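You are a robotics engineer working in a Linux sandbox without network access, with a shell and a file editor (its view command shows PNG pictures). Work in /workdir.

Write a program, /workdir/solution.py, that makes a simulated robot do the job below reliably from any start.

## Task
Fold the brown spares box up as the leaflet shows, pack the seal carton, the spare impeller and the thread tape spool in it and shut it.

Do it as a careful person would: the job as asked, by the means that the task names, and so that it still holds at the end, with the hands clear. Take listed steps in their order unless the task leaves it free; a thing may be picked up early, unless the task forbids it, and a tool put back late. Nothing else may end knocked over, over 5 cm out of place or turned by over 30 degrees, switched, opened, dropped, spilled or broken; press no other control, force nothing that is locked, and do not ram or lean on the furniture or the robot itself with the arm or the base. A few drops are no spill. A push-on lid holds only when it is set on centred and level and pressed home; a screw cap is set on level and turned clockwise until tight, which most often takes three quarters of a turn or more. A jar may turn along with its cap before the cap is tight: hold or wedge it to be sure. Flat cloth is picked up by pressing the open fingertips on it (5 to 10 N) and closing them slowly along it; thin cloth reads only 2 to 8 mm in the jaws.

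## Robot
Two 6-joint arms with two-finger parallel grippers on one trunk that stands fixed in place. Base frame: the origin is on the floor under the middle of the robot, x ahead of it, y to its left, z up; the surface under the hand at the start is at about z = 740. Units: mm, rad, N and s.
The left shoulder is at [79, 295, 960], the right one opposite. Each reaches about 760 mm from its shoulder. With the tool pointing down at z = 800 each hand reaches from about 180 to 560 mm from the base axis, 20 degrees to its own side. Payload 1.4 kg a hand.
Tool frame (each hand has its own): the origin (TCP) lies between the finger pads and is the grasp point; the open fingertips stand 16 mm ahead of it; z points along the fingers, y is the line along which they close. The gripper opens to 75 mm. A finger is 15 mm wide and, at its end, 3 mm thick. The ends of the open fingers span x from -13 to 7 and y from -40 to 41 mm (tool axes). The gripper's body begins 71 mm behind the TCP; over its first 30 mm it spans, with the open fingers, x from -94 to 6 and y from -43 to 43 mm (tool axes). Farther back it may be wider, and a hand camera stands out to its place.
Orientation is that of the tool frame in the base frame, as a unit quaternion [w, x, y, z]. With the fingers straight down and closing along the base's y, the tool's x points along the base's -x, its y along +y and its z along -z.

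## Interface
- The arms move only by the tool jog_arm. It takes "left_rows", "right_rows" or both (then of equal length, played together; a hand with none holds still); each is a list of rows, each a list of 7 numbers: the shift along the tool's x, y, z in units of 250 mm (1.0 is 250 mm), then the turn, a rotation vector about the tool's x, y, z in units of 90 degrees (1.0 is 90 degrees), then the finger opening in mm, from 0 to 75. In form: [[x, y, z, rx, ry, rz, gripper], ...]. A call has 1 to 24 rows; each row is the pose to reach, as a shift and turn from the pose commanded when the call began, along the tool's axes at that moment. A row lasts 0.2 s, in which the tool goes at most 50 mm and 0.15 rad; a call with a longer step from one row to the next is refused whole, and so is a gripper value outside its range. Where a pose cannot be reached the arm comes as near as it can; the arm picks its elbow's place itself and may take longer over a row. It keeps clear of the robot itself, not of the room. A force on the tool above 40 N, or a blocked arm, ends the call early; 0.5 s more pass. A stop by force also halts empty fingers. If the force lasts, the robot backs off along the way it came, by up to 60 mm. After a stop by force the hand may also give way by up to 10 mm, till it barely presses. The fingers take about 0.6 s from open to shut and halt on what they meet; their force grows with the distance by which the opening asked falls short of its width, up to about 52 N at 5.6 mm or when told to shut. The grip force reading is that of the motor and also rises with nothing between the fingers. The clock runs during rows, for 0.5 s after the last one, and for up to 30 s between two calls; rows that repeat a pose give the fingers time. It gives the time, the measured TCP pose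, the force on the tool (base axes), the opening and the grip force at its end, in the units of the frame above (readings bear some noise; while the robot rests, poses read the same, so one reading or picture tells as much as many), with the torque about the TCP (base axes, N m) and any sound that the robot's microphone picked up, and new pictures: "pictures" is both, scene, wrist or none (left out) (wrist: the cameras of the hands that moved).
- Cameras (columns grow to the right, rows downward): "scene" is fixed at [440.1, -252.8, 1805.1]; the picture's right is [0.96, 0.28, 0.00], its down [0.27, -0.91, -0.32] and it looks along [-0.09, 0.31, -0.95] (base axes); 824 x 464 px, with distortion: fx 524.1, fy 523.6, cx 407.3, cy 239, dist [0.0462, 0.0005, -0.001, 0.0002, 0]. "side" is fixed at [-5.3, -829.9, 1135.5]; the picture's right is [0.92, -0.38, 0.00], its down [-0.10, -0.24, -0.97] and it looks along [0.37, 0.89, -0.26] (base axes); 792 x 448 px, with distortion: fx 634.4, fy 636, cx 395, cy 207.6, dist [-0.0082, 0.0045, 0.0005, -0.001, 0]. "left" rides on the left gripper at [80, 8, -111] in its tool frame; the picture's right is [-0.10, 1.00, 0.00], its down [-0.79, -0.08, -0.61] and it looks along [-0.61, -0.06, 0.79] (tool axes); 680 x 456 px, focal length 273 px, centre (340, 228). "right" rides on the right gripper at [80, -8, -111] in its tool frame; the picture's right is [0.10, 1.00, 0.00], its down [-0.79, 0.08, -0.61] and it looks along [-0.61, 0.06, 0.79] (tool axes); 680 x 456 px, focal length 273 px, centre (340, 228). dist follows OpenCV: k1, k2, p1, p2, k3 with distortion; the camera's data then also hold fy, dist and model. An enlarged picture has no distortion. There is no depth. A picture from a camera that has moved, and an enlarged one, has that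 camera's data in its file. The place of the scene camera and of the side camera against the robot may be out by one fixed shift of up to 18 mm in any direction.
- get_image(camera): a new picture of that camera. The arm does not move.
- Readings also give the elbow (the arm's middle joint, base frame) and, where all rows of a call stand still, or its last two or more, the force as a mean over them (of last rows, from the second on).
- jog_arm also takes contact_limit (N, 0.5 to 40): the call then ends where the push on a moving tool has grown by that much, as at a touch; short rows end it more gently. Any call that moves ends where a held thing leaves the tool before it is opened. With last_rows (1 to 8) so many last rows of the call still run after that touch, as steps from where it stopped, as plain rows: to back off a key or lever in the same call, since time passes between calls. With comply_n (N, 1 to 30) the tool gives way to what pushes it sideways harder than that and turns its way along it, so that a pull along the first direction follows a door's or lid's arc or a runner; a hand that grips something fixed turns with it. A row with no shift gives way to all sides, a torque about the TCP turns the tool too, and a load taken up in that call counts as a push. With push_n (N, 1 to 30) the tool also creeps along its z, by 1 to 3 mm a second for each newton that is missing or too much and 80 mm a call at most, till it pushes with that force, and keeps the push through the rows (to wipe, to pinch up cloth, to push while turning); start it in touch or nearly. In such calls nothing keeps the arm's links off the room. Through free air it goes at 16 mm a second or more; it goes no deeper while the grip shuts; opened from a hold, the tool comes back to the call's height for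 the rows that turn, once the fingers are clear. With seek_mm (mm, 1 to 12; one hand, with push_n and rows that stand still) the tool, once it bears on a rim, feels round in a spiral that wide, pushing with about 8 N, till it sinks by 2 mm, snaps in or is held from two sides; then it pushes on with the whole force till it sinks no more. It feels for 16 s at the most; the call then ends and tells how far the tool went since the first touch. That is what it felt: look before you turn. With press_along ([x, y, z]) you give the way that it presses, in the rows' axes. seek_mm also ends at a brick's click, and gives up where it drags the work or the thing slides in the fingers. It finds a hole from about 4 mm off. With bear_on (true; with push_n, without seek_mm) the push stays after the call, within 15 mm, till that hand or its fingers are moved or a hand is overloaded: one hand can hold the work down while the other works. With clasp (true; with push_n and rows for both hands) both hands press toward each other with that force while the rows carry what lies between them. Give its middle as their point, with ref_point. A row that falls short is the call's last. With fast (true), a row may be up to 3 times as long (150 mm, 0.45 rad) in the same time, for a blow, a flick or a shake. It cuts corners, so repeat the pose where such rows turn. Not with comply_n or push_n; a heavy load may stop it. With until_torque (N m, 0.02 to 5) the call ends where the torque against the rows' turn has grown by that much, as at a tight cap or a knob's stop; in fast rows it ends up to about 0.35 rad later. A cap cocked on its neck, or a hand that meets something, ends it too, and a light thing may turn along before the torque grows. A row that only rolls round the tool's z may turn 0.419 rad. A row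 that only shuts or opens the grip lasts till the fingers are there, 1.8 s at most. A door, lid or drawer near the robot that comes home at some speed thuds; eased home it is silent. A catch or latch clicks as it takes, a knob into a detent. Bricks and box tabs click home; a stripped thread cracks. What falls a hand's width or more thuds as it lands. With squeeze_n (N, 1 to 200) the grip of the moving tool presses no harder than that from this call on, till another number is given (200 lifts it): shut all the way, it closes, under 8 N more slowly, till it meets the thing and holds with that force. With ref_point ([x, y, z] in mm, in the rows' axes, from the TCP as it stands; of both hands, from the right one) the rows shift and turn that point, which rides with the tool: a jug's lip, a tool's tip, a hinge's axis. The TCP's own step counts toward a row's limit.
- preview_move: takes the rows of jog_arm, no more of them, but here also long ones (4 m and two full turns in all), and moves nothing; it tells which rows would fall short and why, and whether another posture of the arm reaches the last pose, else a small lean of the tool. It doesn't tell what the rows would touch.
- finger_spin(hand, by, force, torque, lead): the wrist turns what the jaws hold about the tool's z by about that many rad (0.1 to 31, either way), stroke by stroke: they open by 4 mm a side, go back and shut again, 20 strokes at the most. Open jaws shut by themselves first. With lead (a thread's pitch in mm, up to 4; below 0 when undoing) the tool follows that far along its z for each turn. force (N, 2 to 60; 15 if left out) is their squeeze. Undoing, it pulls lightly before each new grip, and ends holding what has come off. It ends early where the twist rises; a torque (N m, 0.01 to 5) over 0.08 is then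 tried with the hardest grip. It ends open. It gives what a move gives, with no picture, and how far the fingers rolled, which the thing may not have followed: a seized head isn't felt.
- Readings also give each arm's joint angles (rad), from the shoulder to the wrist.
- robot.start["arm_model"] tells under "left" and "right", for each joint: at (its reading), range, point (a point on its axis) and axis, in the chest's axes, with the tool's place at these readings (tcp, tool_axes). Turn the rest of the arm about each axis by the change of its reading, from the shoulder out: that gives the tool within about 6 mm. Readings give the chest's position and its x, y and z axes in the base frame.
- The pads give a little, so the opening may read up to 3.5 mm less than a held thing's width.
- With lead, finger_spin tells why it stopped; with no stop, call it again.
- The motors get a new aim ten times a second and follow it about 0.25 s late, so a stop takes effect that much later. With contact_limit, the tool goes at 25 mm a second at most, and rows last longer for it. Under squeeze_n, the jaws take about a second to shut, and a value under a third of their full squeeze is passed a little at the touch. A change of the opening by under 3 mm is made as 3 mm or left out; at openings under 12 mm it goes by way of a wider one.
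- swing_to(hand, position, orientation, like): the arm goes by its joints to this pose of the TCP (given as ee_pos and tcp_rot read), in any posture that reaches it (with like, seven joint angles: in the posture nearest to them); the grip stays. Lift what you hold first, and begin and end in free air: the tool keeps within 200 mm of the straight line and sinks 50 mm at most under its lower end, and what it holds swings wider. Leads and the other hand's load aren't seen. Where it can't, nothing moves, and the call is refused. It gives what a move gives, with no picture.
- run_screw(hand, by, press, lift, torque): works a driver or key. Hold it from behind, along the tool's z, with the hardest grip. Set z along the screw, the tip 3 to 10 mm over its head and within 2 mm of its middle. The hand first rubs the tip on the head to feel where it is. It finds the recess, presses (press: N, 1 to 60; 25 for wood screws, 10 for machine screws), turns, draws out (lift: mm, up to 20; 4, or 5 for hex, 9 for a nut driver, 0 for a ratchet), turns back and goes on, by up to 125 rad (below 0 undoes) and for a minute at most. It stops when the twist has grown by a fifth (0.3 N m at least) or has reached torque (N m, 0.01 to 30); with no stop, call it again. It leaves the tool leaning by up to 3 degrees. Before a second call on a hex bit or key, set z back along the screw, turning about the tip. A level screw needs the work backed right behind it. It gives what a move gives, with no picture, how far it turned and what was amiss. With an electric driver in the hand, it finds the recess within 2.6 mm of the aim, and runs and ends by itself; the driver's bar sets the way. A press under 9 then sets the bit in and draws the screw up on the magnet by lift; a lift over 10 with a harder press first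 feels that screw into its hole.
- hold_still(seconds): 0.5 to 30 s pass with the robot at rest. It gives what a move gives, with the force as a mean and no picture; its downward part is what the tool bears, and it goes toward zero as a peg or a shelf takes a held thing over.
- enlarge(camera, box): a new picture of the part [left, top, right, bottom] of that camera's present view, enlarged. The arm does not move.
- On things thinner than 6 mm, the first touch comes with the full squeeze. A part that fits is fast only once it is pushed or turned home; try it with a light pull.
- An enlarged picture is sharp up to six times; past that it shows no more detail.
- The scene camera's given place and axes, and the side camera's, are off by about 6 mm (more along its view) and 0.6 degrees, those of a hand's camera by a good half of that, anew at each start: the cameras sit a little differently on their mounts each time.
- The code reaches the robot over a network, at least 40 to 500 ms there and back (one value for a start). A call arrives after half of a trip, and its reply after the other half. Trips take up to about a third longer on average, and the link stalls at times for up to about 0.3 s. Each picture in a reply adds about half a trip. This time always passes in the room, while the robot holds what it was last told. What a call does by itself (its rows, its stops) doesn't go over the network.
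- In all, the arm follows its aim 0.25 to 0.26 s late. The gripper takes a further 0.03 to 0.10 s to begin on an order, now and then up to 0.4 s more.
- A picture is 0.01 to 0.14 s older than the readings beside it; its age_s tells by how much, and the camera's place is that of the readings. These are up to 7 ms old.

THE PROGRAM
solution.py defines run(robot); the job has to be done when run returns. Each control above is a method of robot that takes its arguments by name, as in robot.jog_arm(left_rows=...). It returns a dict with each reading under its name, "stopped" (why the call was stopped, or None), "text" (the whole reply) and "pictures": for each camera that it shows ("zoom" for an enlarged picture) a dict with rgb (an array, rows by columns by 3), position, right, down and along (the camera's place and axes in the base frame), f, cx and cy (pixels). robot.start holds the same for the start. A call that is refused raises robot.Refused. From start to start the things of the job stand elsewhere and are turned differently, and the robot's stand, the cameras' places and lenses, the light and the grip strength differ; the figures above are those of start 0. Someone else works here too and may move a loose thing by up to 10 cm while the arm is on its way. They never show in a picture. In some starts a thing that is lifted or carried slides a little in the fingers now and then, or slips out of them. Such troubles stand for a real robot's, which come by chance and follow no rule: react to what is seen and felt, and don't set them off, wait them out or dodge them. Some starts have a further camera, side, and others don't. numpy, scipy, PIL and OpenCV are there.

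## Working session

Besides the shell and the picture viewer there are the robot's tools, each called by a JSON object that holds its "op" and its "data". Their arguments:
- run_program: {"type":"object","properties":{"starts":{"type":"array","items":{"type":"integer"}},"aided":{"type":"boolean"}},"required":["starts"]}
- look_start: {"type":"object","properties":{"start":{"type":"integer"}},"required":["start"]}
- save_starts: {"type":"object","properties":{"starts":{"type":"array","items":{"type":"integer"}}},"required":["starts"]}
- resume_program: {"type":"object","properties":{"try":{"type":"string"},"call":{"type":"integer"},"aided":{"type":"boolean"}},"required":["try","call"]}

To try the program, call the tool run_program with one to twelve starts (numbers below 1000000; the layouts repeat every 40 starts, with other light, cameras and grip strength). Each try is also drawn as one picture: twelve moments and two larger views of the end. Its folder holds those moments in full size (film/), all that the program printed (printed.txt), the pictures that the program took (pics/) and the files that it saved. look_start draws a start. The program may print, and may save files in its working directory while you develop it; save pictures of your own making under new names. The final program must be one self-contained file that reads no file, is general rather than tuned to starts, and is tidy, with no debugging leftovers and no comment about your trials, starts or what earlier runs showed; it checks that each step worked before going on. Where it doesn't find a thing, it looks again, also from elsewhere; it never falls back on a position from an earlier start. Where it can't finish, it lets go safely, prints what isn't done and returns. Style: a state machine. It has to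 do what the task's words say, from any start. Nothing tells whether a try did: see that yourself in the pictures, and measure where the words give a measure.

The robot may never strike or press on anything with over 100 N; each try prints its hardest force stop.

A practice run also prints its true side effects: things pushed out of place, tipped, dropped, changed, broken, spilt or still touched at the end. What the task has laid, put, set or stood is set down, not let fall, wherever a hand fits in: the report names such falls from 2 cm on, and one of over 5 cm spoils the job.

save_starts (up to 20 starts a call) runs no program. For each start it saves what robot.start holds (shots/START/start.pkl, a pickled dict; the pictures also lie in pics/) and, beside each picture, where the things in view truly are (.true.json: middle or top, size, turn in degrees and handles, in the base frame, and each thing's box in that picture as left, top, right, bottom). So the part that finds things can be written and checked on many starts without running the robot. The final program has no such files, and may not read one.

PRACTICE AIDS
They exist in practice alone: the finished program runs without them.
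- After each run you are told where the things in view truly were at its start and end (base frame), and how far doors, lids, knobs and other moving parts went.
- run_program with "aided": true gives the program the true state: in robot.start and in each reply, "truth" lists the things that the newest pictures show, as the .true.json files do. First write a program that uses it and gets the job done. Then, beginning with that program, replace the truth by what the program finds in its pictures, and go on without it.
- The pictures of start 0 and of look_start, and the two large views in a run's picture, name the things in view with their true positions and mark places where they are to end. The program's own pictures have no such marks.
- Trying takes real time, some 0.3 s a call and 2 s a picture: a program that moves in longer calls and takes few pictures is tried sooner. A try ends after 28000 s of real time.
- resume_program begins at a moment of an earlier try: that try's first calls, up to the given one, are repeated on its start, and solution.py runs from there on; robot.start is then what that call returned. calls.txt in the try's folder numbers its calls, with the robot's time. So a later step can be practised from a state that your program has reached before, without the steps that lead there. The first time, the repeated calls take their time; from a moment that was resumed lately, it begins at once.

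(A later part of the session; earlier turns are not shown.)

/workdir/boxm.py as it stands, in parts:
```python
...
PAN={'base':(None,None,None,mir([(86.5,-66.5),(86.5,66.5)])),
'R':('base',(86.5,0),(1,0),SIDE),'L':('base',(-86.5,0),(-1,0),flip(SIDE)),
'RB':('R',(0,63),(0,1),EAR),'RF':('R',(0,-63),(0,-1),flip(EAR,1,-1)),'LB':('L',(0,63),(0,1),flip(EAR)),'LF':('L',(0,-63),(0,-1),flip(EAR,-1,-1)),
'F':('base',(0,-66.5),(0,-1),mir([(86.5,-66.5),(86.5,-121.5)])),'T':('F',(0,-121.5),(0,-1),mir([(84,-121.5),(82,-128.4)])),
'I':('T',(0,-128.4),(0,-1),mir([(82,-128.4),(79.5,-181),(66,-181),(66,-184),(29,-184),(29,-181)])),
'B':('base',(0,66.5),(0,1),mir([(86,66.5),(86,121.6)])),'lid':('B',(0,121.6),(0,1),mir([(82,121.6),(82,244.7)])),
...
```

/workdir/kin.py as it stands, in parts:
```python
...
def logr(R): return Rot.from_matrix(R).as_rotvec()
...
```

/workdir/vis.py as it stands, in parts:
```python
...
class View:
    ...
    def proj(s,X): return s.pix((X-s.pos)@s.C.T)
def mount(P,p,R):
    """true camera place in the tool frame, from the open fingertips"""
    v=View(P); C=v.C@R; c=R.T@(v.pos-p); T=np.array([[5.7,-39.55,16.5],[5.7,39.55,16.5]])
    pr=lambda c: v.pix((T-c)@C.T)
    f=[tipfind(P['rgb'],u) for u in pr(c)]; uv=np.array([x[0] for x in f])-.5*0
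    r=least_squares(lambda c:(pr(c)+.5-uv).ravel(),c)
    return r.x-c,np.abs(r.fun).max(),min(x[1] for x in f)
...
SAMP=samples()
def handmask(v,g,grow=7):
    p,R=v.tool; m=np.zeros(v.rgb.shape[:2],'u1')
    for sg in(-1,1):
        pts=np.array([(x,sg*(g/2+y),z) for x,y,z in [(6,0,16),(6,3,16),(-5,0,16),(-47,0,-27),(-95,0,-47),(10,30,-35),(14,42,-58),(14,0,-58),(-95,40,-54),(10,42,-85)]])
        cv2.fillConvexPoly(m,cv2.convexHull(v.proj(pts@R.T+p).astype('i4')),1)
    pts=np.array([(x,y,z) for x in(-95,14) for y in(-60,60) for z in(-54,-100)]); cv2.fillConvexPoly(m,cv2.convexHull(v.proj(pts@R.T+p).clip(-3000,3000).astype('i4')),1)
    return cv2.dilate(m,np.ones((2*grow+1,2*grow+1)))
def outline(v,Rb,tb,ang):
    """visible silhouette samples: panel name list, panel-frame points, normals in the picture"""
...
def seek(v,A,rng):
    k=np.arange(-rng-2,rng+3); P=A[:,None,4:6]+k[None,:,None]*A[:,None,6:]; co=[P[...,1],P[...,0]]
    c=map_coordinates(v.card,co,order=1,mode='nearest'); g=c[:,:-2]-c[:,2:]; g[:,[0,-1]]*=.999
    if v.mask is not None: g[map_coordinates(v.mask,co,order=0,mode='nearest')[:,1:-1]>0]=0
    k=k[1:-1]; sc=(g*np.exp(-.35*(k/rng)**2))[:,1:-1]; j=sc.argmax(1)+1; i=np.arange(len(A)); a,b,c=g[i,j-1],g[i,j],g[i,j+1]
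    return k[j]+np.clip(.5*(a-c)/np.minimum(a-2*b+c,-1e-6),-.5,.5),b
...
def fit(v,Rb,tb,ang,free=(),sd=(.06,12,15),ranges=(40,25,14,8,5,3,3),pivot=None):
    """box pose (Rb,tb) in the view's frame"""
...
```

```bash
cd /workdir && cat > cal1.py <<'EOF'
from vis import *
import sys
np.set_printoptions(precision=1,suppress=True,linewidth=200)
for run in sys.argv[1:]:
    st,th,out=pickle.load(open(f'runs/{run}/cal.pkl','rb')); b=th['brown spares box']; Rb=Rz(np.radians(b['yaw'])); tb=np.array([*b['centre'][:2],740.]); res=[]
    for h in('left','right'):
        O=[o for o in out if o[0]==h]; ms=[mount(o[1],*o[3]) for o in O]; ms=np.array([[*m[0],m[1]] for m in ms]); dc=np.median(ms[ms[:,3]<2,:3],0); print(run,h,'mount',dc,ms[ms[:,3]<2].std(0),(ms[:,3]<2).sum())
        for _,P,q,(p,R),_ in O:
            v=View(P); v.pos+=R@dc; v.tool=(p,R); v.mask=handmask(v,75); f=fit(v,Rb,tb,{},pivot=p)
            if not f: print('nofit'); continue
            Q=Rb@f['R'].T; tip=p+16*R[:,2]; print(np.round(q,1),'n',f['n'],round(f['frac'],2),round(f['rms'],2),'rot',np.degrees(logr(Q)),'tool',np.degrees(R.T@logr(Q)),'tip',Q@(tip-f['t'])+tb-tip)
            res.append((h,q,p,R,v.pos,v.C,dc,f))
    pickle.dump((st,Rb,tb,res),open(f'runs/{run}/fits.pkl','wb'))
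EOF
python3 cal1.py 027_start13 027_start9
```

```text
027_start13 left mount [-3.4  2.1  4.7] [0.4 0.4 0.3 0.2] 21
[0.8 0.3 1.5 1.3 1.6 0.8] n 214 0.9 0.42 rot [-1.3 -2.   1.7] tool [ 1.3 -2.  -1.7] tip [-1.8 -5.2 -2. ]
[ 0.1  0.2  2.4  0.   1.2 -0.3] n 227 0.94 0.48 rot [-1.1 -1.4  1.4] tool [-0.3 -2.  -1.1] tip [-1.  -1.7  5.8]
[ 0.3  0.3  2.   0.7  1.3 -0.4] n 147 0.98 0.46 rot [-0.8 -1.7  1.8] tool [-0.9 -2.1 -1.3] tip [ 0.  -2.7  1. ]
[0.7 0.3 1.8 0.9 1.5 1.5] n 168 0.93 0.47 rot [-1.5 -1.8  1.7] tool [ 2.4 -0.4 -1.6] tip [-0.6 -2.5  1.5]
[0.8 0.3 1.9 0.4 1.7 1.4] n 101 0.97 0.3 rot [-1.7 -0.8  1.6] tool [ 1.5 -0.5 -1.9] tip [-1.7 -4.4  6.7]
[0.6 0.3 2.  0.9 1.6 1.1] n 170 0.86 0.5 rot [-1.2 -2.2  1.5] tool [ 2.1 -1.4 -1.5] tip [ 0.5 -4.1  0.4]
[0.  0.  2.2 0.7 1.1 0.7] n 194 0.93 0.48 rot [-0.5 -1.1  1.4] tool [ 1.1 -1.2 -0.8] tip [ 3.1 -0.9  3.2]
[ 0.3  0.1  2.   0.8  1.  -0.2] n 156 0.95 0.34 rot [-0.4 -1.1  1.6] tool [-0.6 -1.8 -0.7] tip [-1.1 -0.6  1.9]
[0.5 0.7 1.2 1.2 1.6 1.4] n 173 0.93 0.46 rot [-0.9 -2.6  1.7] tool [ 2.6 -0.9 -1.7] tip [ 0.1 -2.6  0.6]
[ 0.4  0.5  1.6  1.   1.7 -0.9] n 143 0.99 0.45 rot [-1.8 -2.   1.8] tool [-1.3 -2.  -2.2] tip [-1.7 -4.1 -0.7]
[ 0.8  0.   2.3  0.4  1.8 -0.2] n 161 0.94 0.34 rot [-2.1 -1.3  1.6] tool [-0.5 -1.9 -2.3] tip [-2.4 -5.1  3.1]
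[ 0.6  0.4  1.6  0.9  1.6 -1. ] n 153 0.96 0.37 rot [-1.4 -1.3  1.3] tool [-1.3 -1.2 -1.5] tip [-1.2 -5.1  1.1]
[ 0.4  0.2  1.8  0.8  1.6 -0.4] n 196 0.97 0.42 rot [-1.  -2.1  1.6] tool [-1.2 -2.  -1.6] tip [-1.8 -5.7  1.9]
[ 0.6  0.5  1.9  0.5  1.3 -1.3] n 116 0.94 0.31 rot [-0.7 -1.1  1.9] tool [-1.8 -0.1 -1.5] tip [-0.4 -1.5  2.8]
[ 0.6  0.1  2.4  0.1  1.7 -1.1] n 92 0.91 0.42 rot [-1.9 -2.   1.7] tool [-2.4 -0.8 -2. ] tip [-3.7 -2.   3.9]
[0.5 0.2 2.4 0.  1.3 1.4] n 109 0.88 0.36 rot [-2.1 -1.3  1.1] tool [ 2.6  0.1 -0.9] tip [-1.2 -0.2  3.6]
[ 0.4 -0.   2.1  0.8  1.7 -0.3] n 186 0.93 0.42 rot [-2.  -1.9  1.5] tool [ 0.1 -2.5 -2. ] tip [ 0.7 -2.5  1. ]
[ 0.8  0.6  1.8  0.7  1.9 -0.5] n 97 0.89 0.31 rot [-1.9 -2.   2. ] tool [-1.2 -1.6 -2.8] tip [-3.  -3.5 -0.9]
[0.9 0.5 1.6 0.9 1.8 0.4] n 147 0.97 0.35 rot [-1.7 -2.   1.9] tool [ 0.  -2.3 -2.3] tip [-3.4 -5.5 -2.8]
[ 0.5  0.5  1.5  1.   1.7 -0.7] n 137 0.88 0.34 rot [-1.9 -1.7  1.8] tool [-1.  -1.9 -2.2] tip [-1.5 -3.5 -0.6]
[0.7 0.4 1.8 0.8 1.2 1.3] n 102 0.92 0.42 rot [-1.3 -1.5  1.7] tool [ 2.3 -0.8 -0.9] tip [-0.5  0.4  0.2]
[0.8 0.4 2.1 0.3 1.5 1.4] n 97 0.9 0.39 rot [-1.7 -1.4  1.7] tool [ 2.3 -0.6 -1.4] tip [-1.2 -0.4  4.4]
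[ 0.6  0.6  1.6  0.9  2.1 -1.3] n 110 0.85 0.52 rot [-0.4 -1.9  2. ] tool [-0.7  0.7 -2.6] tip [-2.1 -6.7 -5.3]
027_start13 right mount [-0.2 -0.4 -0.2] [0.4 0.3 0.3 0.2] 19
[-0.7  0.1  1.7  1.4  1.6 -0.7] n 125 1.0 0.3 rot [-2.3 -2.8 -1.2] tool [ 2.3 -2.8  1.2] tip [ -0.2 -14.1  -1.9]
[0.9 0.3 2.1 0.3 1.8 1.7] n 159 1.0 0.33 rot [ 3.5 -3.6 -2. ] tool [-4.5 -1.3  2.6] tip [-6.4  8.1 10.2]
[0.9 0.3 2.2 0.1 1.7 1.4] n 156 0.98 0.31 rot [ 3.  -3.4 -1.9] tool [-4.1 -2.3  1.7] tip [-7.1  9.  10.8]
[ 0.7  0.4  1.9  0.3  1.3 -0.3] n 212 0.99 0.4 rot [ 2.2 -3.4 -2.2] tool [ 2.6 -3.8  0.5] tip [-7.4 10.   9.3]
[ 0.9  0.6  1.4  0.9  2.1 -0.3] n 122 0.9 0.37 rot [ 3.4 -4.4 -2.1] tool [ 2.9 -3.3  4. ] tip [-10.   12.6   4.2]
[ 0.9  0.4  1.8  0.6  1.6 -0.1] n 191 0.98 0.42 rot [ 2.8 -3.8 -2.4] tool [ 2.4 -4.2  2. ] tip [-6.3 12.7  4.6]
[0.9 0.4 1.9 0.4 1.5 1.5] n 147 0.96 0.42 rot [ 1.8 -2.5 -2. ] tool [-2.9 -1.7  1.4] tip [-5.  10.2 13.3]
[ 0.4  0.7  1.2  1.1  1.1 -0.6] n 216 0.99 0.34 rot [ 0.5 -3.9 -1.9] tool [ 3.6 -2.5 -0.4] tip [-6.3  8.3  1.8]
[ 1.1  0.5  1.7  0.6  1.7 -0.6] n 148 0.98 0.43 rot [ 3.6 -2.7 -1.9] tool [ 3.3 -2.8  2.3] tip [-9.2 10.9  5.9]
[ 1.1  0.6  1.5  0.9  1.8 -1.4] n 150 0.93 0.4 rot [ 3.3 -3.  -1.9] tool [3.8 0.8 2.9] tip [-10.3  13.8   3.6]
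[1.  0.5 1.7 0.6 1.8 1.4] n 177 0.94 0.4 rot [ 3.2 -3.9 -1.6] tool [-4.  -2.6  2.3] tip [-7.3 12.1  5.6]
[ 0.8  1.1  0.7  1.3  1.4 -1.6] n 97 0.91 0.39 rot [ 1.7 -3.1 -1.3] tool [3.5 1.2 0.6] tip [-6.9 11.5  2.3]
[ 0.8  0.9  0.9  1.3  1.6 -0.1] n 182 0.95 0.41 rot [ 2.2 -4.5 -2. ] tool [ 2.4 -4.3  2.1] tip [-9.1 14.9 -0.1]
[0.7 0.6 1.2 1.2 1.5 1.5] n 169 0.99 0.34 rot [ 1.8 -5.  -1.6] tool [-4.7 -2.6  1.2] tip [-6.3  9.1 -0.4]
[0.6 0.4 1.7 1.  1.1 1.2] n 154 0.93 0.35 rot [ 0.7 -3.6 -1.9] tool [-3.1 -2.8  0.1] tip [-3.5  7.8 -0.8]
[ 0.9  0.7  1.3  0.7  1.8 -0. ] n 158 0.92 0.42 rot [ 3.5 -3.9 -2.2] tool [ 1.9 -4.4  3. ] tip [-7.6 12.4  5.2]
[0.9 0.8 1.1 1.2 1.6 0.3] n 185 0.93 0.43 rot [ 2.6 -4.  -2. ] tool [ 0.5 -4.7  2.2] tip [-6.3 14.3 -0.2]
[0.8 0.5 1.9 0.4 1.4 1.2] n 125 0.86 0.33 rot [ 2.4 -3.5 -1.9] tool [-3.3 -3.1  1. ] tip [-4.   9.4  4.6]
[0.6 1.  0.9 1.  1.  0.7] n 97 0.97 0.34 rot [ 1.  -2.6 -0.7] tool [-1.1 -2.5 -1. ] tip [-2.9  6.2  0.3]
[0.7 0.8 1.2 1.  1.  0.9] n 142 0.88 0.38 rot [ 1.  -3.  -2.2] tool [-1.9 -3.4  0. ] tip [-3.1  7.7 -1.8]
[0.9 0.3 2.2 0.2 1.7 1.4] n 156 0.99 0.3 rot [ 3.1 -3.6 -2. ] tool [-4.1 -2.3  2.1] tip [-4.1  8.5  8.7]
[ 0.8  0.7  1.2  1.1  1.5 -0.1] n 183 0.95 0.33 rot [ 2.  -4.3 -2.3] tool [ 2.8 -4.2  1.4] tip [-8.7 15.5  0.6]
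[ 0.9  0.6  1.4  0.8  1.5 -0. ] n 162 0.96 0.39 rot [ 2.5 -3.7 -2.3] tool [ 2.  -4.3  1.5] tip [-6.3 14.1  1.3]
027_start9 left mount [ 0.5  2.7 -7. ] [0.8 0.3 1.2 0.1] 22
[0.8 0.4 1.5 1.3 1.6 0.8] n 100 0.99 0.29 rot [-0.1 -0.4  1.4] tool [ 0.1 -0.4 -1.4] tip [-1.7  4.  -5.9]
[ 0.2  0.4  2.   0.1  1.2 -0.2] n 218 0.88 0.38 rot [-1.   1.1  0.7] tool [ 0.7  0.3 -1.5] tip [-2.4 -0.4 -0.9]
[ 0.4  0.6  1.5  0.8  1.3 -0.4] n 105 0.83 0.39 rot [-0.5  0.9  1.7] tool [ 0.5 -0.  -1.9] tip [-1.9  0.8 -1.1]
[0.7 0.7 1.2 1.1 1.5 1.6] n 96 0.88 0.22 rot [0.8 0.9 1.4] tool [-1.2 -0.3 -1.4] tip [ 0.5  3.6 -3.8]
[0.7 0.7 1.3 0.6 1.7 1.4] n 126 0.93 0.44 rot [-0.1  1.4  0.6] tool [-1.1  0.7 -0.9] tip [ 1.1  7.7 -4.7]
[0.6 0.6 1.4 1.  1.6 1.1] n 96 0.87 0.23 rot [0.6 0.9 1.3] tool [-1.   0.3 -1.3] tip [-0.2  0.4 -1.7]
[0.2 0.4 1.8 0.7 1.1 0.8] n 148 0.92 0.34 rot [-0.4  1.4  0.9] tool [-0.2  0.8 -1.4] tip [0.7 0.5 0.5]
[ 0.3  0.5  1.6  0.8  1.  -0.1] n 165 0.92 0.34 rot [-0.6  1.3  1.4] tool [ 0.6 -0.1 -1.9] tip [-0.3  2.7 -1.1]
[ 0.4  0.9  0.9  1.3  1.7 -0.9] n 126 0.94 0.4 rot [-1.7  0.9  1.5] tool [ 1.3 -1.2 -1.7] tip [-3.3  4.  -5.4]
[ 0.7  0.4  1.9  0.4  1.8 -0.2] n 144 0.94 0.32 rot [-0.4  1.1  1. ] tool [ 0.7  0.7 -1.2] tip [-0.8  2.7 -5.4]
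[ 0.6  0.9  0.7  1.3  1.6 -1. ] n 142 0.89 0.33 rot [-0.7  2.   1.3] tool [ 1.9 -0.3 -1.6] tip [-0.9  1.5 -4.8]
[ 0.4  0.6  1.3  1.   1.6 -0.4] n 185 0.94 0.47 rot [-0.5  1.   1.4] tool [ 0.8  0.3 -1.5] tip [-4.2 -0.6 -3.2]
[ 0.6  0.9  1.3  0.8  1.3 -1.3] n 107 0.92 0.35 rot [-0.6  1.4  1.4] tool [ 0.7 -0.7 -1.8] tip [-2.5  5.2 -2.8]
[ 0.6  0.4  2.   0.2  1.7 -1.2] n 86 0.83 0.32 rot [-1.2  1.8  0.7] tool [ 1.5 -0.9 -1.4] tip [-1.6  4.3 -5. ]
[0.5 0.5 2.  0.1 1.3 1.5] n 87 1.0 0.37 rot [0.7 1.7 0.8] tool [-1.6  0.  -1.3] tip [-0.1  2.7 -0.2]
[ 0.4  0.4  1.7  0.9  1.7 -0.3] n 164 0.91 0.4 rot [-0.1  1.1  1.1] tool [ 0.7  0.9 -1.1] tip [-2.6 -3.5 -1.3]
[ 0.8  1.   1.1  1.   1.9 -0.6] n 103 1.0 0.47 rot [-0.9  1.1  1.5] tool [ 1.4 -0.3 -1.4] tip [-0.4  6.  -4.4]
[0.8 1.  0.8 1.2 1.8 0.4] n 146 0.92 0.41 rot [0.  1.4 1.3] tool [ 0.3  1.4 -1.2] tip [ 2.   6.4 -4.4]
[ 0.5  1.1  0.6  1.4  1.7 -0.8] n 126 0.9 0.35 rot [-1.1  1.1  1.3] tool [ 1.4 -0.5 -1.4] tip [-3.2  1.  -4.5]
[0.4 0.1 2.2 0.4 1.6 0.4] n 218 0.97 0.47 rot [-0.5  1.2  0.6] tool [ 0.1  1.1 -0.9] tip [-0.8 -1.1 -1.5]
[0.6 0.7 1.2 1.  1.2 1.4] n 89 0.89 0.35 rot [0.  1.8 1.3] tool [-0.7  1.  -1.8] tip [ 4.3  6.8 -2.2]
[0.7 0.7 1.6 0.5 1.5 1.5] n 100 0.91 0.43 rot [-0.9  2.3  1.2] tool [-0.8  1.7 -1.9] tip [ 3.8  8.9 -4.3]
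[ 0.6  1.   0.9  1.2  2.1 -1.4] n 107 0.91 0.5 rot [1.1 0.4 1. ] tool [ 1.2  1.  -0.3] tip [ -5.4  -2.1 -10.8]
027_start9 right mount [-1.1  0.9 -0.1] [2.  1.3 3.4 0.2] 23
[-0.7  0.1  1.7  1.4  1.6 -0.7] n 110 0.99 0.24 rot [-1.3 -0.6 -2.5] tool [ 1.3 -0.6  2.5] tip [ 3.6 -6.8  4.3]
[0.7 0.6 1.7 0.5 1.8 0.8] n 167 0.84 0.31 rot [ 1.2 -2.1 -3. ] tool [-0.2 -2.2  3.2] tip [1.1 3.6 1.9]
[0.7 0.4 2.  0.3 1.8 1.7] n 156 0.99 0.28 rot [ 1.6 -2.5 -2.5] tool [-2.4 -1.4  2.7] tip [-0.3  0.2  1.6]
[0.7 0.4 2.1 0.1 1.7 1.4] n 144 0.99 0.34 rot [ 1.3 -1.9 -2.7] tool [-1.8 -1.8  2.5] tip [-0.1  1.7  1.9]
[ 0.8  0.8  1.1  0.9  1.7 -0.2] n 146 0.94 0.27 rot [ 0.9 -0.9 -3.2] tool [ 1.3 -0.7  3.1] tip [-0.5  2.1  1. ]
[ 0.5  0.6  1.7  0.3  1.3 -0.3] n 197 0.99 0.34 rot [ 0.4 -0.3 -2.8] tool [ 1.6 -0.7  2.3] tip [-2.3  4.1  1.6]
[ 0.6  0.5  1.7  0.7  1.6 -0.1] n 170 0.94 0.38 rot [ 0.7 -1.4 -3.2] tool [ 1.5 -1.3  3. ] tip [-0.9  2.4  0.3]
[0.6 0.5 1.8 0.5 1.5 1.5] n 134 0.96 0.39 rot [ 0.6 -1.9 -2.9] tool [-1.8 -1.8  2.3] tip [0.5 0.9 0.2]
[ 0.3  1.   0.6  1.4  1.1 -0.6] n 205 0.99 0.29 rot [-1.2 -0.1 -2.4] tool [1.8 0.1 2. ] tip [-2.1  3.9 -1. ]
[ 0.9  0.6  1.6  0.6  1.7 -0.6] n 117 1.0 0.29 rot [ 1.1 -1.1 -3. ] tool [ 1.6 -0.2  3. ] tip [-2.   1.1  1.3]
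[ 0.9  0.7  1.4  1.   1.8 -1.4] n 141 0.91 0.35 rot [ 0.4 -1.5 -2.9] tool [0.7 1.1 3. ] tip [0.7 2.8 2.7]
[0.8 0.6 1.6 0.7 1.8 1.4] n 177 0.93 0.4 rot [ 1.2 -2.4 -2.5] tool [-1.6 -1.8  2.8] tip [-0.4  4.1  0.8]
[0.5 0.7 1.  1.3 1.5 1.5] n 162 0.95 0.41 rot [-0.6 -2.5 -2.8] tool [-1.8 -2.3  2.6] tip [ 0.4  4.  -2.4]
[0.3 0.4 1.6 1.  1.1 1.3] n 161 0.98 0.39 rot [-0.9 -1.  -2.6] tool [-1.1 -2.   2. ] tip [ 0.4  0.8 -4.2]
[ 0.7  0.9  1.1  0.8  1.8 -0.1] n 173 0.96 0.41 rot [ 1.2 -1.9 -3.1] tool [ 1.5 -1.4  3.3] tip [-1.7  3.9  0.4]
[0.7 0.9 0.8 1.3 1.6 0.3] n 174 0.96 0.41 rot [ 0.2 -2.4 -3. ] tool [ 1.2 -2.1  3. ] tip [-1.8  5.7 -2.5]
[0.6 0.6 1.8 0.4 1.5 1.2] n 130 0.88 0.42 rot [ 0.5 -1.6 -2.9] tool [-1.2 -2.   2.4] tip [ 1.   1.4 -1.4]
[0.4 1.3 0.5 1.2 1.  0.8] n 118 0.98 0.41 rot [-0.8 -0.6 -3. ] tool [ 0.1 -2.2  2.2] tip [-2.9  4.1 -5.5]
[0.5 0.8 1.1 1.  1.  0.9] n 157 0.93 0.44 rot [-1.5 -0.9 -3. ] tool [ 0.  -2.7  2.2] tip [-0.3  2.3 -4.7]
[0.7 0.4 2.1 0.2 1.7 1.4] n 151 0.99 0.28 rot [ 1.3 -2.3 -2.8] tool [-1.9 -1.9  2.8] tip [1.9 0.4 1.3]
[ 0.6  0.8  1.   1.2  1.5 -0.1] n 182 0.99 0.37 rot [-0.4 -1.7 -3. ] tool [ 2.  -1.2  2.6] tip [-2.4  6.5 -1.5]
[ 0.7  0.7  1.3  0.9  1.5 -0. ] n 171 1.0 0.37 rot [ 0.  -1.4 -3.3] tool [ 1.7 -1.4  2.8] tip [-0.4  4.  -2.1]
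[0.6 1.  1.  0.9 1.3 1.1] n 131 0.89 0.52 rot [-0.2 -0.5 -3. ] tool [-0.4 -1.6  2.6] tip [ 0.2  2.5 -1.4]
```

```bash
cd /workdir && cat > cal2.py <<'EOF'
from vis import *
import sys
np.set_printoptions(precision=1,suppress=True,linewidth=200)
def grav(k,q):
    p,R,P,A=k.fk(q,True)
    com=[(P[1]+P[2])/2,(P[2]+P[3])/2,(P[3]+P[4])/2,(P[4]+P[5])/2,p+R@[-30,0,-100]]; m=[1.4,1.0,.45,.4,.9]; t=np.zeros(6)
    for j in range(1,6):
        for i in range(j-1,5): t[j]+=A[j]@np.cross((com[i]-P[j])/1000,[0,0,-9.81*m[i]])
    return t
for run in sys.argv[1:]:
  st,Rb,tb,res=pickle.load(open(f'runs/{run}/fits.pkl','rb')); K={h:Kin(st,h) for h in('left','right')}
  for mode in('off','flex','flex+back'):
    def model(x,r,qprev):
        h,q,p,R,pos,C,dc,f=r; y=x[3:][:24] if h=='left' else x[3:][24:]; k=K[h]; g=grav(k,q); dq=y[:6].copy()
        if 'flex' in mode: dq+=y[12:18]*g
        if 'back' in mode: dq+=y[18:24]*np.sign(q-qprev)
        p0,R0=k.fk(q); p1,R1=k.fk(q+dq); Q=R1@R0.T; pt=p1+Q@(p-p0); Rt=Q@R
        return pt,Rt,pt+Q@(pos-p)+Rt@y[6:9],C@Q.T@rv(Rt@y[9:12]).T
    S=np.r_[1,1,.01,np.tile(np.r_[[.04]*6,[1]*3,[.01]*3,[.003]*3,[.02]*3,[.005]*6],2)]
    qp=[res[max(i-1,0)][1] for i in range(len(res))]
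    def fun(z):
        x=z*S; out=[z*1.5]
        for r,q0 in zip(res,qp):
            _,_,pos,C=model(x,r,q0); f=r[7]; A=f['pts'][::3]; X=np.c_[A[:,1:3],A[:,3]]@(Rz(x[2])@Rb).T+tb+[x[0],x[1],0]; d=(X-pos)@C.T
            out.append(((d[:,:2]/d[:,2:]*273+[339.5,227.5]-f['uv'][::3])*A[:,6:]).sum(1))
        return np.concatenate(out)
    s=least_squares(fun,np.zeros(len(S))); x=s.x*S; print(run,mode,'rms',s.fun[len(S):].std().round(2),'box',x[:2],np.degrees(x[2]).round(2))
    for h,y in(('left',x[3:27]),('right',x[27:])):
        E=[]
        for r,q0 in zip(res,qp):
            if r[0]!=h: continue
            pt,Rt,pos,C=model(x,r,q0); f=r[7]; B=Rz(x[2])@Rb; tip=pt+16*Rt[:,2]; a=B.T@(tip-tb-[x[0],x[1],0]); b=f['R'].T@(r[4]+r[5].T@(C@(tip-pos))-f['t'])
            E.append([*(a-b),*np.degrees(logr((C@B).T@(r[5]@f['R'])))*10])
        print('  ',h,'off',np.degrees(y[:6]),'mount',y[6:9],np.degrees(y[9:12]),'flex mrad/Nm',y[12:18]*1e3,'back',y[18:]*1e3,'\n       resid',np.std(E,0),np.abs(E).max(0))
EOF
python3 cal2.py 027_start13 027_start9
```

```text
027_start13 off rms 1.34 box [8.6 7. ] 1.32
   left off [-1.3 -0.2  0.8 -2.3 -0.3  1.8] mount [ 0.1 -0.2 -2.7] [-0.  -0.2 -0. ] flex mrad/Nm [ 0. -0. -0.  0. -0.  0.] back [ 0.  0. -0. -0. -0.  0.] 
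       resid [1.  1.5 1.6 4.8 3.1 2.2] [ 3.5  3.6  4.9 16.5 10.6  5. ]
   right off [ 1.5  0.2 -0.4 -3.4  1.4  1.3] mount [ 1.3 -0.7 -1. ] [-0.3 -0.6  0.5] flex mrad/Nm [0. 0. 0. 0. 0. 0.] back [0. 0. 0. 0. 0. 0.] 
       resid [2.  2.4 1.8 3.4 4.8 4.7] [ 4.5  5.   5.7  7.5 10.8 13. ]
027_start13 flex rms 1.09 box [5.  6.6] 1.28
   left off [-0.9 -2.3  1.9 -2.8 -0.2  2.2] mount [-0.2  0.2 -2.1] [0.  0.  0.1] flex mrad/Nm [-0.   2.2  0.5  1.5 11.8 -8.4] back [-0.  0.  0. -0.  0. -0.] 
       resid [1.1 1.3 1.5 4.7 3.7 2.2] [ 3.2  3.6  4.  17.7 11.7  5.7]
   right off [ 1.7 -1.9  1.9 -4.   1.2  1.8] mount [ 0.6 -0.1 -1.5] [-0.  -0.5  0.2] flex mrad/Nm [ 0.   2.1 -3.   0.4 -1.2 25.8] back [0. 0. 0. 0. 0. 0.] 
       resid [1.8 2.3 1.7 3.7 4.  4. ] [ 5.2  7.2  4.3 11.2 13.8 10. ]
027_start13 flex+back rms 0.82 box [7.1 4.1] 1.1
   left off [-0.7 -1.6  0.9 -2.6  0.   2.3] mount [-0.3 -0.1 -2. ] [ 0.  -0.1  0.1] flex mrad/Nm [-0.   2.   0.8  3.1 -2.1 -4. ] back [-3.2 -1.2 -0.7  0.1 -1.5 -1.6] 
       resid [1.2 1.3 1.3 4.8 3.5 1.9] [ 3.4  2.6  4.4 16.1 10.7  6.6]
   right off [ 1.3 -2.   1.5 -4.1  1.2  1.8] mount [ 0.9  0.2 -1.6] [ 0.  -0.6  0.1] flex mrad/Nm [-0.   2.3 -1.4  2.2  3.2 18.6] back [-2.5 -0.2  1.   0.9 -0.5  1.2] 
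       resid [1.6 2.5 1.6 4.1 4.1 3.8] [ 4.8  9.3  4.3 11.8 13.8 10. ]
027_start9 off rms 1.26 box [-1.2  4.9] 0.52
   left off [-1.4  0.6  0.1  0.9 -1.4  0.7] mount [-0.5 -0.8 -1.7] [-0.2 -0.5  0.1] flex mrad/Nm [ 0. -0. -0.  0.  0.  0.] back [ 0. -0.  0. -0.  0. -0.] 
       resid [1.3 2.5 1.6 6.5 4.4 2. ] [ 5.2  6.6  5.8 22.7 21.   4.1]
   right off [ 1.3  0.6 -0.5 -0.9  1.7  2.4] mount [ 0.9 -1.7 -1.7] [-0.7 -0.3  1. ] flex mrad/Nm [0. 0. 0. 0. 0. 0.] back [0. 0. 0. 0. 0. 0.] 
       resid [1.6 1.6 1.1 2.2 3.3 2.9] [ 4.7  3.3  2.4  4.2 10.9  5.2]
027_start9 flex rms 1.07 box [-4.4  6. ] 0.69
   left off [-1.3 -2.1  1.6  0.6 -1.4  1.1] mount [-0.6 -0.8  1.6] [-0.3 -0.2  0.3] flex mrad/Nm [ 0.   2.1 -0.4  5.9 25.3  9. ] back [ 0. -0.  0. -0.  0. -0.] 
       resid [1.4 2.4 1.5 7.2 4.4 1.8] [ 4.5  7.7  5.9 27.1 18.4  4.1]
   right off [ 1.5 -0.9  0.7 -1.3  1.6  2.7] mount [ 1.2 -1.3 -1.4] [-0.6 -0.3  0.8] flex mrad/Nm [ 0.   1.4 -0.9  0.7 -1.2 33.9] back [0. 0. 0. 0. 0. 0.] 
       resid [1.6 1.4 1.3 2.3 3.2 2.5] [ 4.8  3.1  2.4  5.  10.8  4.7]
027_start9 flex+back rms 0.75 box [-1.8  3.3] 0.48
   left off [-1.  -1.   0.5  0.6 -1.2  1.2] mount [-1.2 -0.7  0.7] [-0.3 -0.2  0.3] flex mrad/Nm [-0.   1.4  0.4  6.5 11.5  8.2] back [-3.1 -0.9  0.1  0.6 -0.4 -0.7] 
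       resid [1.2 1.8 1.5 6.6 3.9 1.7] [ 4.4  5.4  5.4 23.  16.9  4.8]
   right off [ 1.1 -1.   1.  -1.4  1.5  2.8] mount [ 1.4 -0.7 -1.8] [-0.4 -0.4  0.6] flex mrad/Nm [-0.   1.7 -1.6  0.5  3.3 33.6] back [-1.8 -1.   0.   0.7  0.7  2.2] 
       resid [1.4 1.5 1.3 2.8 2.9 2.7] [3.5 4.3 2.4 4.7 9.6 4.8]
```

```bash
cd /workdir
cat > cal3.py <<'EOF'
from vis import *
import collections
D=collections.defaultdict(list); names=list(PAN)
for run in ('027_start13','027_start9'):
    st,Rb,tb,res=pickle.load(open(f'runs/{run}/fits.pkl','rb')); out=pickle.load(open(f'runs/{run}/cal.pkl','rb'))[2]
    for h,q,p,R,pos,C,dc,f in res:
        P=[o[1] for o in out if o[0]==h and np.allclose(o[2],q)][0]; v=View(P); v.pos=pos; v.tool=(p,R); v.mask=handmask(v,75)
        A=outline(v,f['R'],f['t'],{}); d,g=seek(v,A,5); eye=f['R'].T@(pos-f['t'])
        for a,di,gi in zip(A,d,g):
            if gi<6: continue
            n=names[int(a[0])]; S=SAMP[n]; s=S[np.argmin(np.abs(S[:,:2]-a[1:3]).sum(1))]; X=np.array([*s[:2],3]); w=lambda X: v.proj(f['R']@X+f['t'])
            sc=(w(X+[*s[2:],0])-w(X))@a[6:]; zz=(w(X-[0,0,3])-w(X))@a[6:]/sc
            if sc>.6: D[(n.replace('L','R') ,round(float(s[2]*(-1 if n[0]=='L' else 1)),2),round(float(s[3]),2),round(float(abs(s[:2]@s[2:]))))].append((di/sc,zz,s[0],s[1]))
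al=np.vstack([np.array(x) for x in D.values()])
for lo,hi in((-9,-2),(-2,-.5),(-.5,.5),(.5,1.5),(1.5,3),(3,9)):
    k=(al[:,1]>lo)&(al[:,1]<hi); print('side face',lo,hi,k.sum(),np.median(al[k,0]).round(2))
for k,x in D.items():
    x=np.array(x); a=x[x[:,1]<0]; b=x[x[:,1]>0]; print(k,len(a),np.median(a[:,0]).round(2) if len(a) else '',len(b),np.median(b[:,0]-b[:,1]).round(2) if len(b) else '',np.median(b[:,0]).round(2) if len(b) else '')
EOF
python3 cal3.py; python3 -c "
import json
print(set(t['foot_top_z'][0] for s in range(40) for t in json.load(open(f'shots/{s}/pics/000_scene.true.json'))['things'] if 'foot_top_z' in t))
import pickle
s=pickle.load(open('shots/3/start.pkl','rb')); print(s['arm_model']['left']['range'])"
```

```text
side face -9 -2 2227 0.07
side face -2 -0.5 3055 0.08
side face -0.5 0.5 2189 0.05
side face 0.5 1.5 1761 0.12
side face 1.5 3 604 0.62
side face 3 9 59 0.54
('R', 1.0, 0.0, 141) 1120 -0.15 850 -0.76 -0.13
('RB', 1.0, 0.0, 139) 448 0.02 253 -0.47 0.1
('RB', 0.88, 0.47, 171) 292 0.13 84 -0.43 0.07
('RB', 0.0, 1.0, 122) 524 1.03 335 -0.34 0.64
('RF', 1.0, -0.0, 139) 278 0.16 252 -0.49 0.26
('RF', 0.88, -0.47, 171) 217 0.03 36 -0.32 -0.07
('RF', -0.0, -1.0, 122) 358 0.24 48 -0.79 0.05
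('T', -0.96, -0.28, 115) 22 0.91 36 0.42 1.04
('I', -0.0, -1.0, 184) 214 -0.07 6 -2.55 -0.17
('I', -0.0, -1.0, 181) 251 -0.05 3 -2.38 0.02
('I', -1.0, -0.05, 88) 24 0.56 230 0.52 1.54
('lid', 0.0, 1.0, 245) 53 -0.64 3 -0.25 0.04
('lid', -1.0, -0.0, 82) 31 0.34 72 -0.23 0.65
('flap', 0.0, 1.0, 291) 350 -0.09 0  
('flap', -0.97, 0.24, 133) 131 0.35 102 -0.04 0.62
('RW', 0.36, 0.93, 250) 390 0.43 14 0.43 0.62
('RW', 0.24, -0.97, 104) 141 0.89 166 -0.74 0.71
('RW', 0.54, -0.84, 60) 120 0.3 105 -1.26 0.08
('RW', 0.74, -0.68, 18) 248 0.29 166 -1.29 0.3
('RW', 0.87, -0.49, 24) 349 0.5 281 -0.86 0.6
('RW', 1.0, 0.0, 128) 265 -0.18 146 -0.61 -0.03
('RB', -1.0, 0.0, 90) 98 0.21 69 -0.23 0.27
('B', 0.0, 1.0, 122) 29 0.23 22 -0.41 0.56
('B', -1.0, -0.0, 86) 57 0.15 85 -0.5 0.07
('lid', 1.0, -0.0, 82) 66 -0.35 0  
('flap', 0.97, 0.24, 133) 108 0.34 0  
('R', 0.0, 1.0, 63) 26 0.44 17 -0.51 1.16
('F', -0.0, -1.0, 122) 17 0.65 1 -1.63 1.26
('RF', -1.0, -0.0, 90) 18 -0.19 0  
('F', -1.0, 0.0, 86) 0  8 1.3 1.72
('R', 0.0, -1.0, 63) 22 0.04 4 -0.82 0.4
('base', -1.0, -0.0, 86) 1 0.51 1 0.41 0.54
('T', 0.96, -0.28, 115) 36 -0.41 0  
('I', 1.0, -0.05, 88) 186 0.43 0  
('B', 1.0, -0.0, 86) 10 0.2 0  
{740.0}
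[[-2.58309, 3.01942], [-1.53589, 2.05949], [0.0, 0.0], [0.03491, 3.05433], [-1.53589, 1.53589], [0.03491, 3.10669], [-2.05949, 2.05949]]
```

```bash
cd /workdir && ls runs/024*/ runs/021*/ | head -60
```

```text
runs/021_start11/:
calls.txt
e00_scene.png
e00_side.png
e01_side.png
e02_side.png
e03_side.png
film
film.png
pics
printed.txt
solution.py

runs/024_start11/:
calls.txt
e00_scene.png
e00_side.png
e01_side.png
e02_side.png
e03_side.png
e04_side.png
e05_side.png
e06_side.png
film
film.png
pics
printed.txt
solution.py

runs/024_start21/:
calls.txt
e00_scene.png
e00_side.png
e01_side.png
e02_side.png
e03_side.png
e04_side.png
e05_side.png
e06_side.png
film
film.png
pics
printed.txt
solution.py
```

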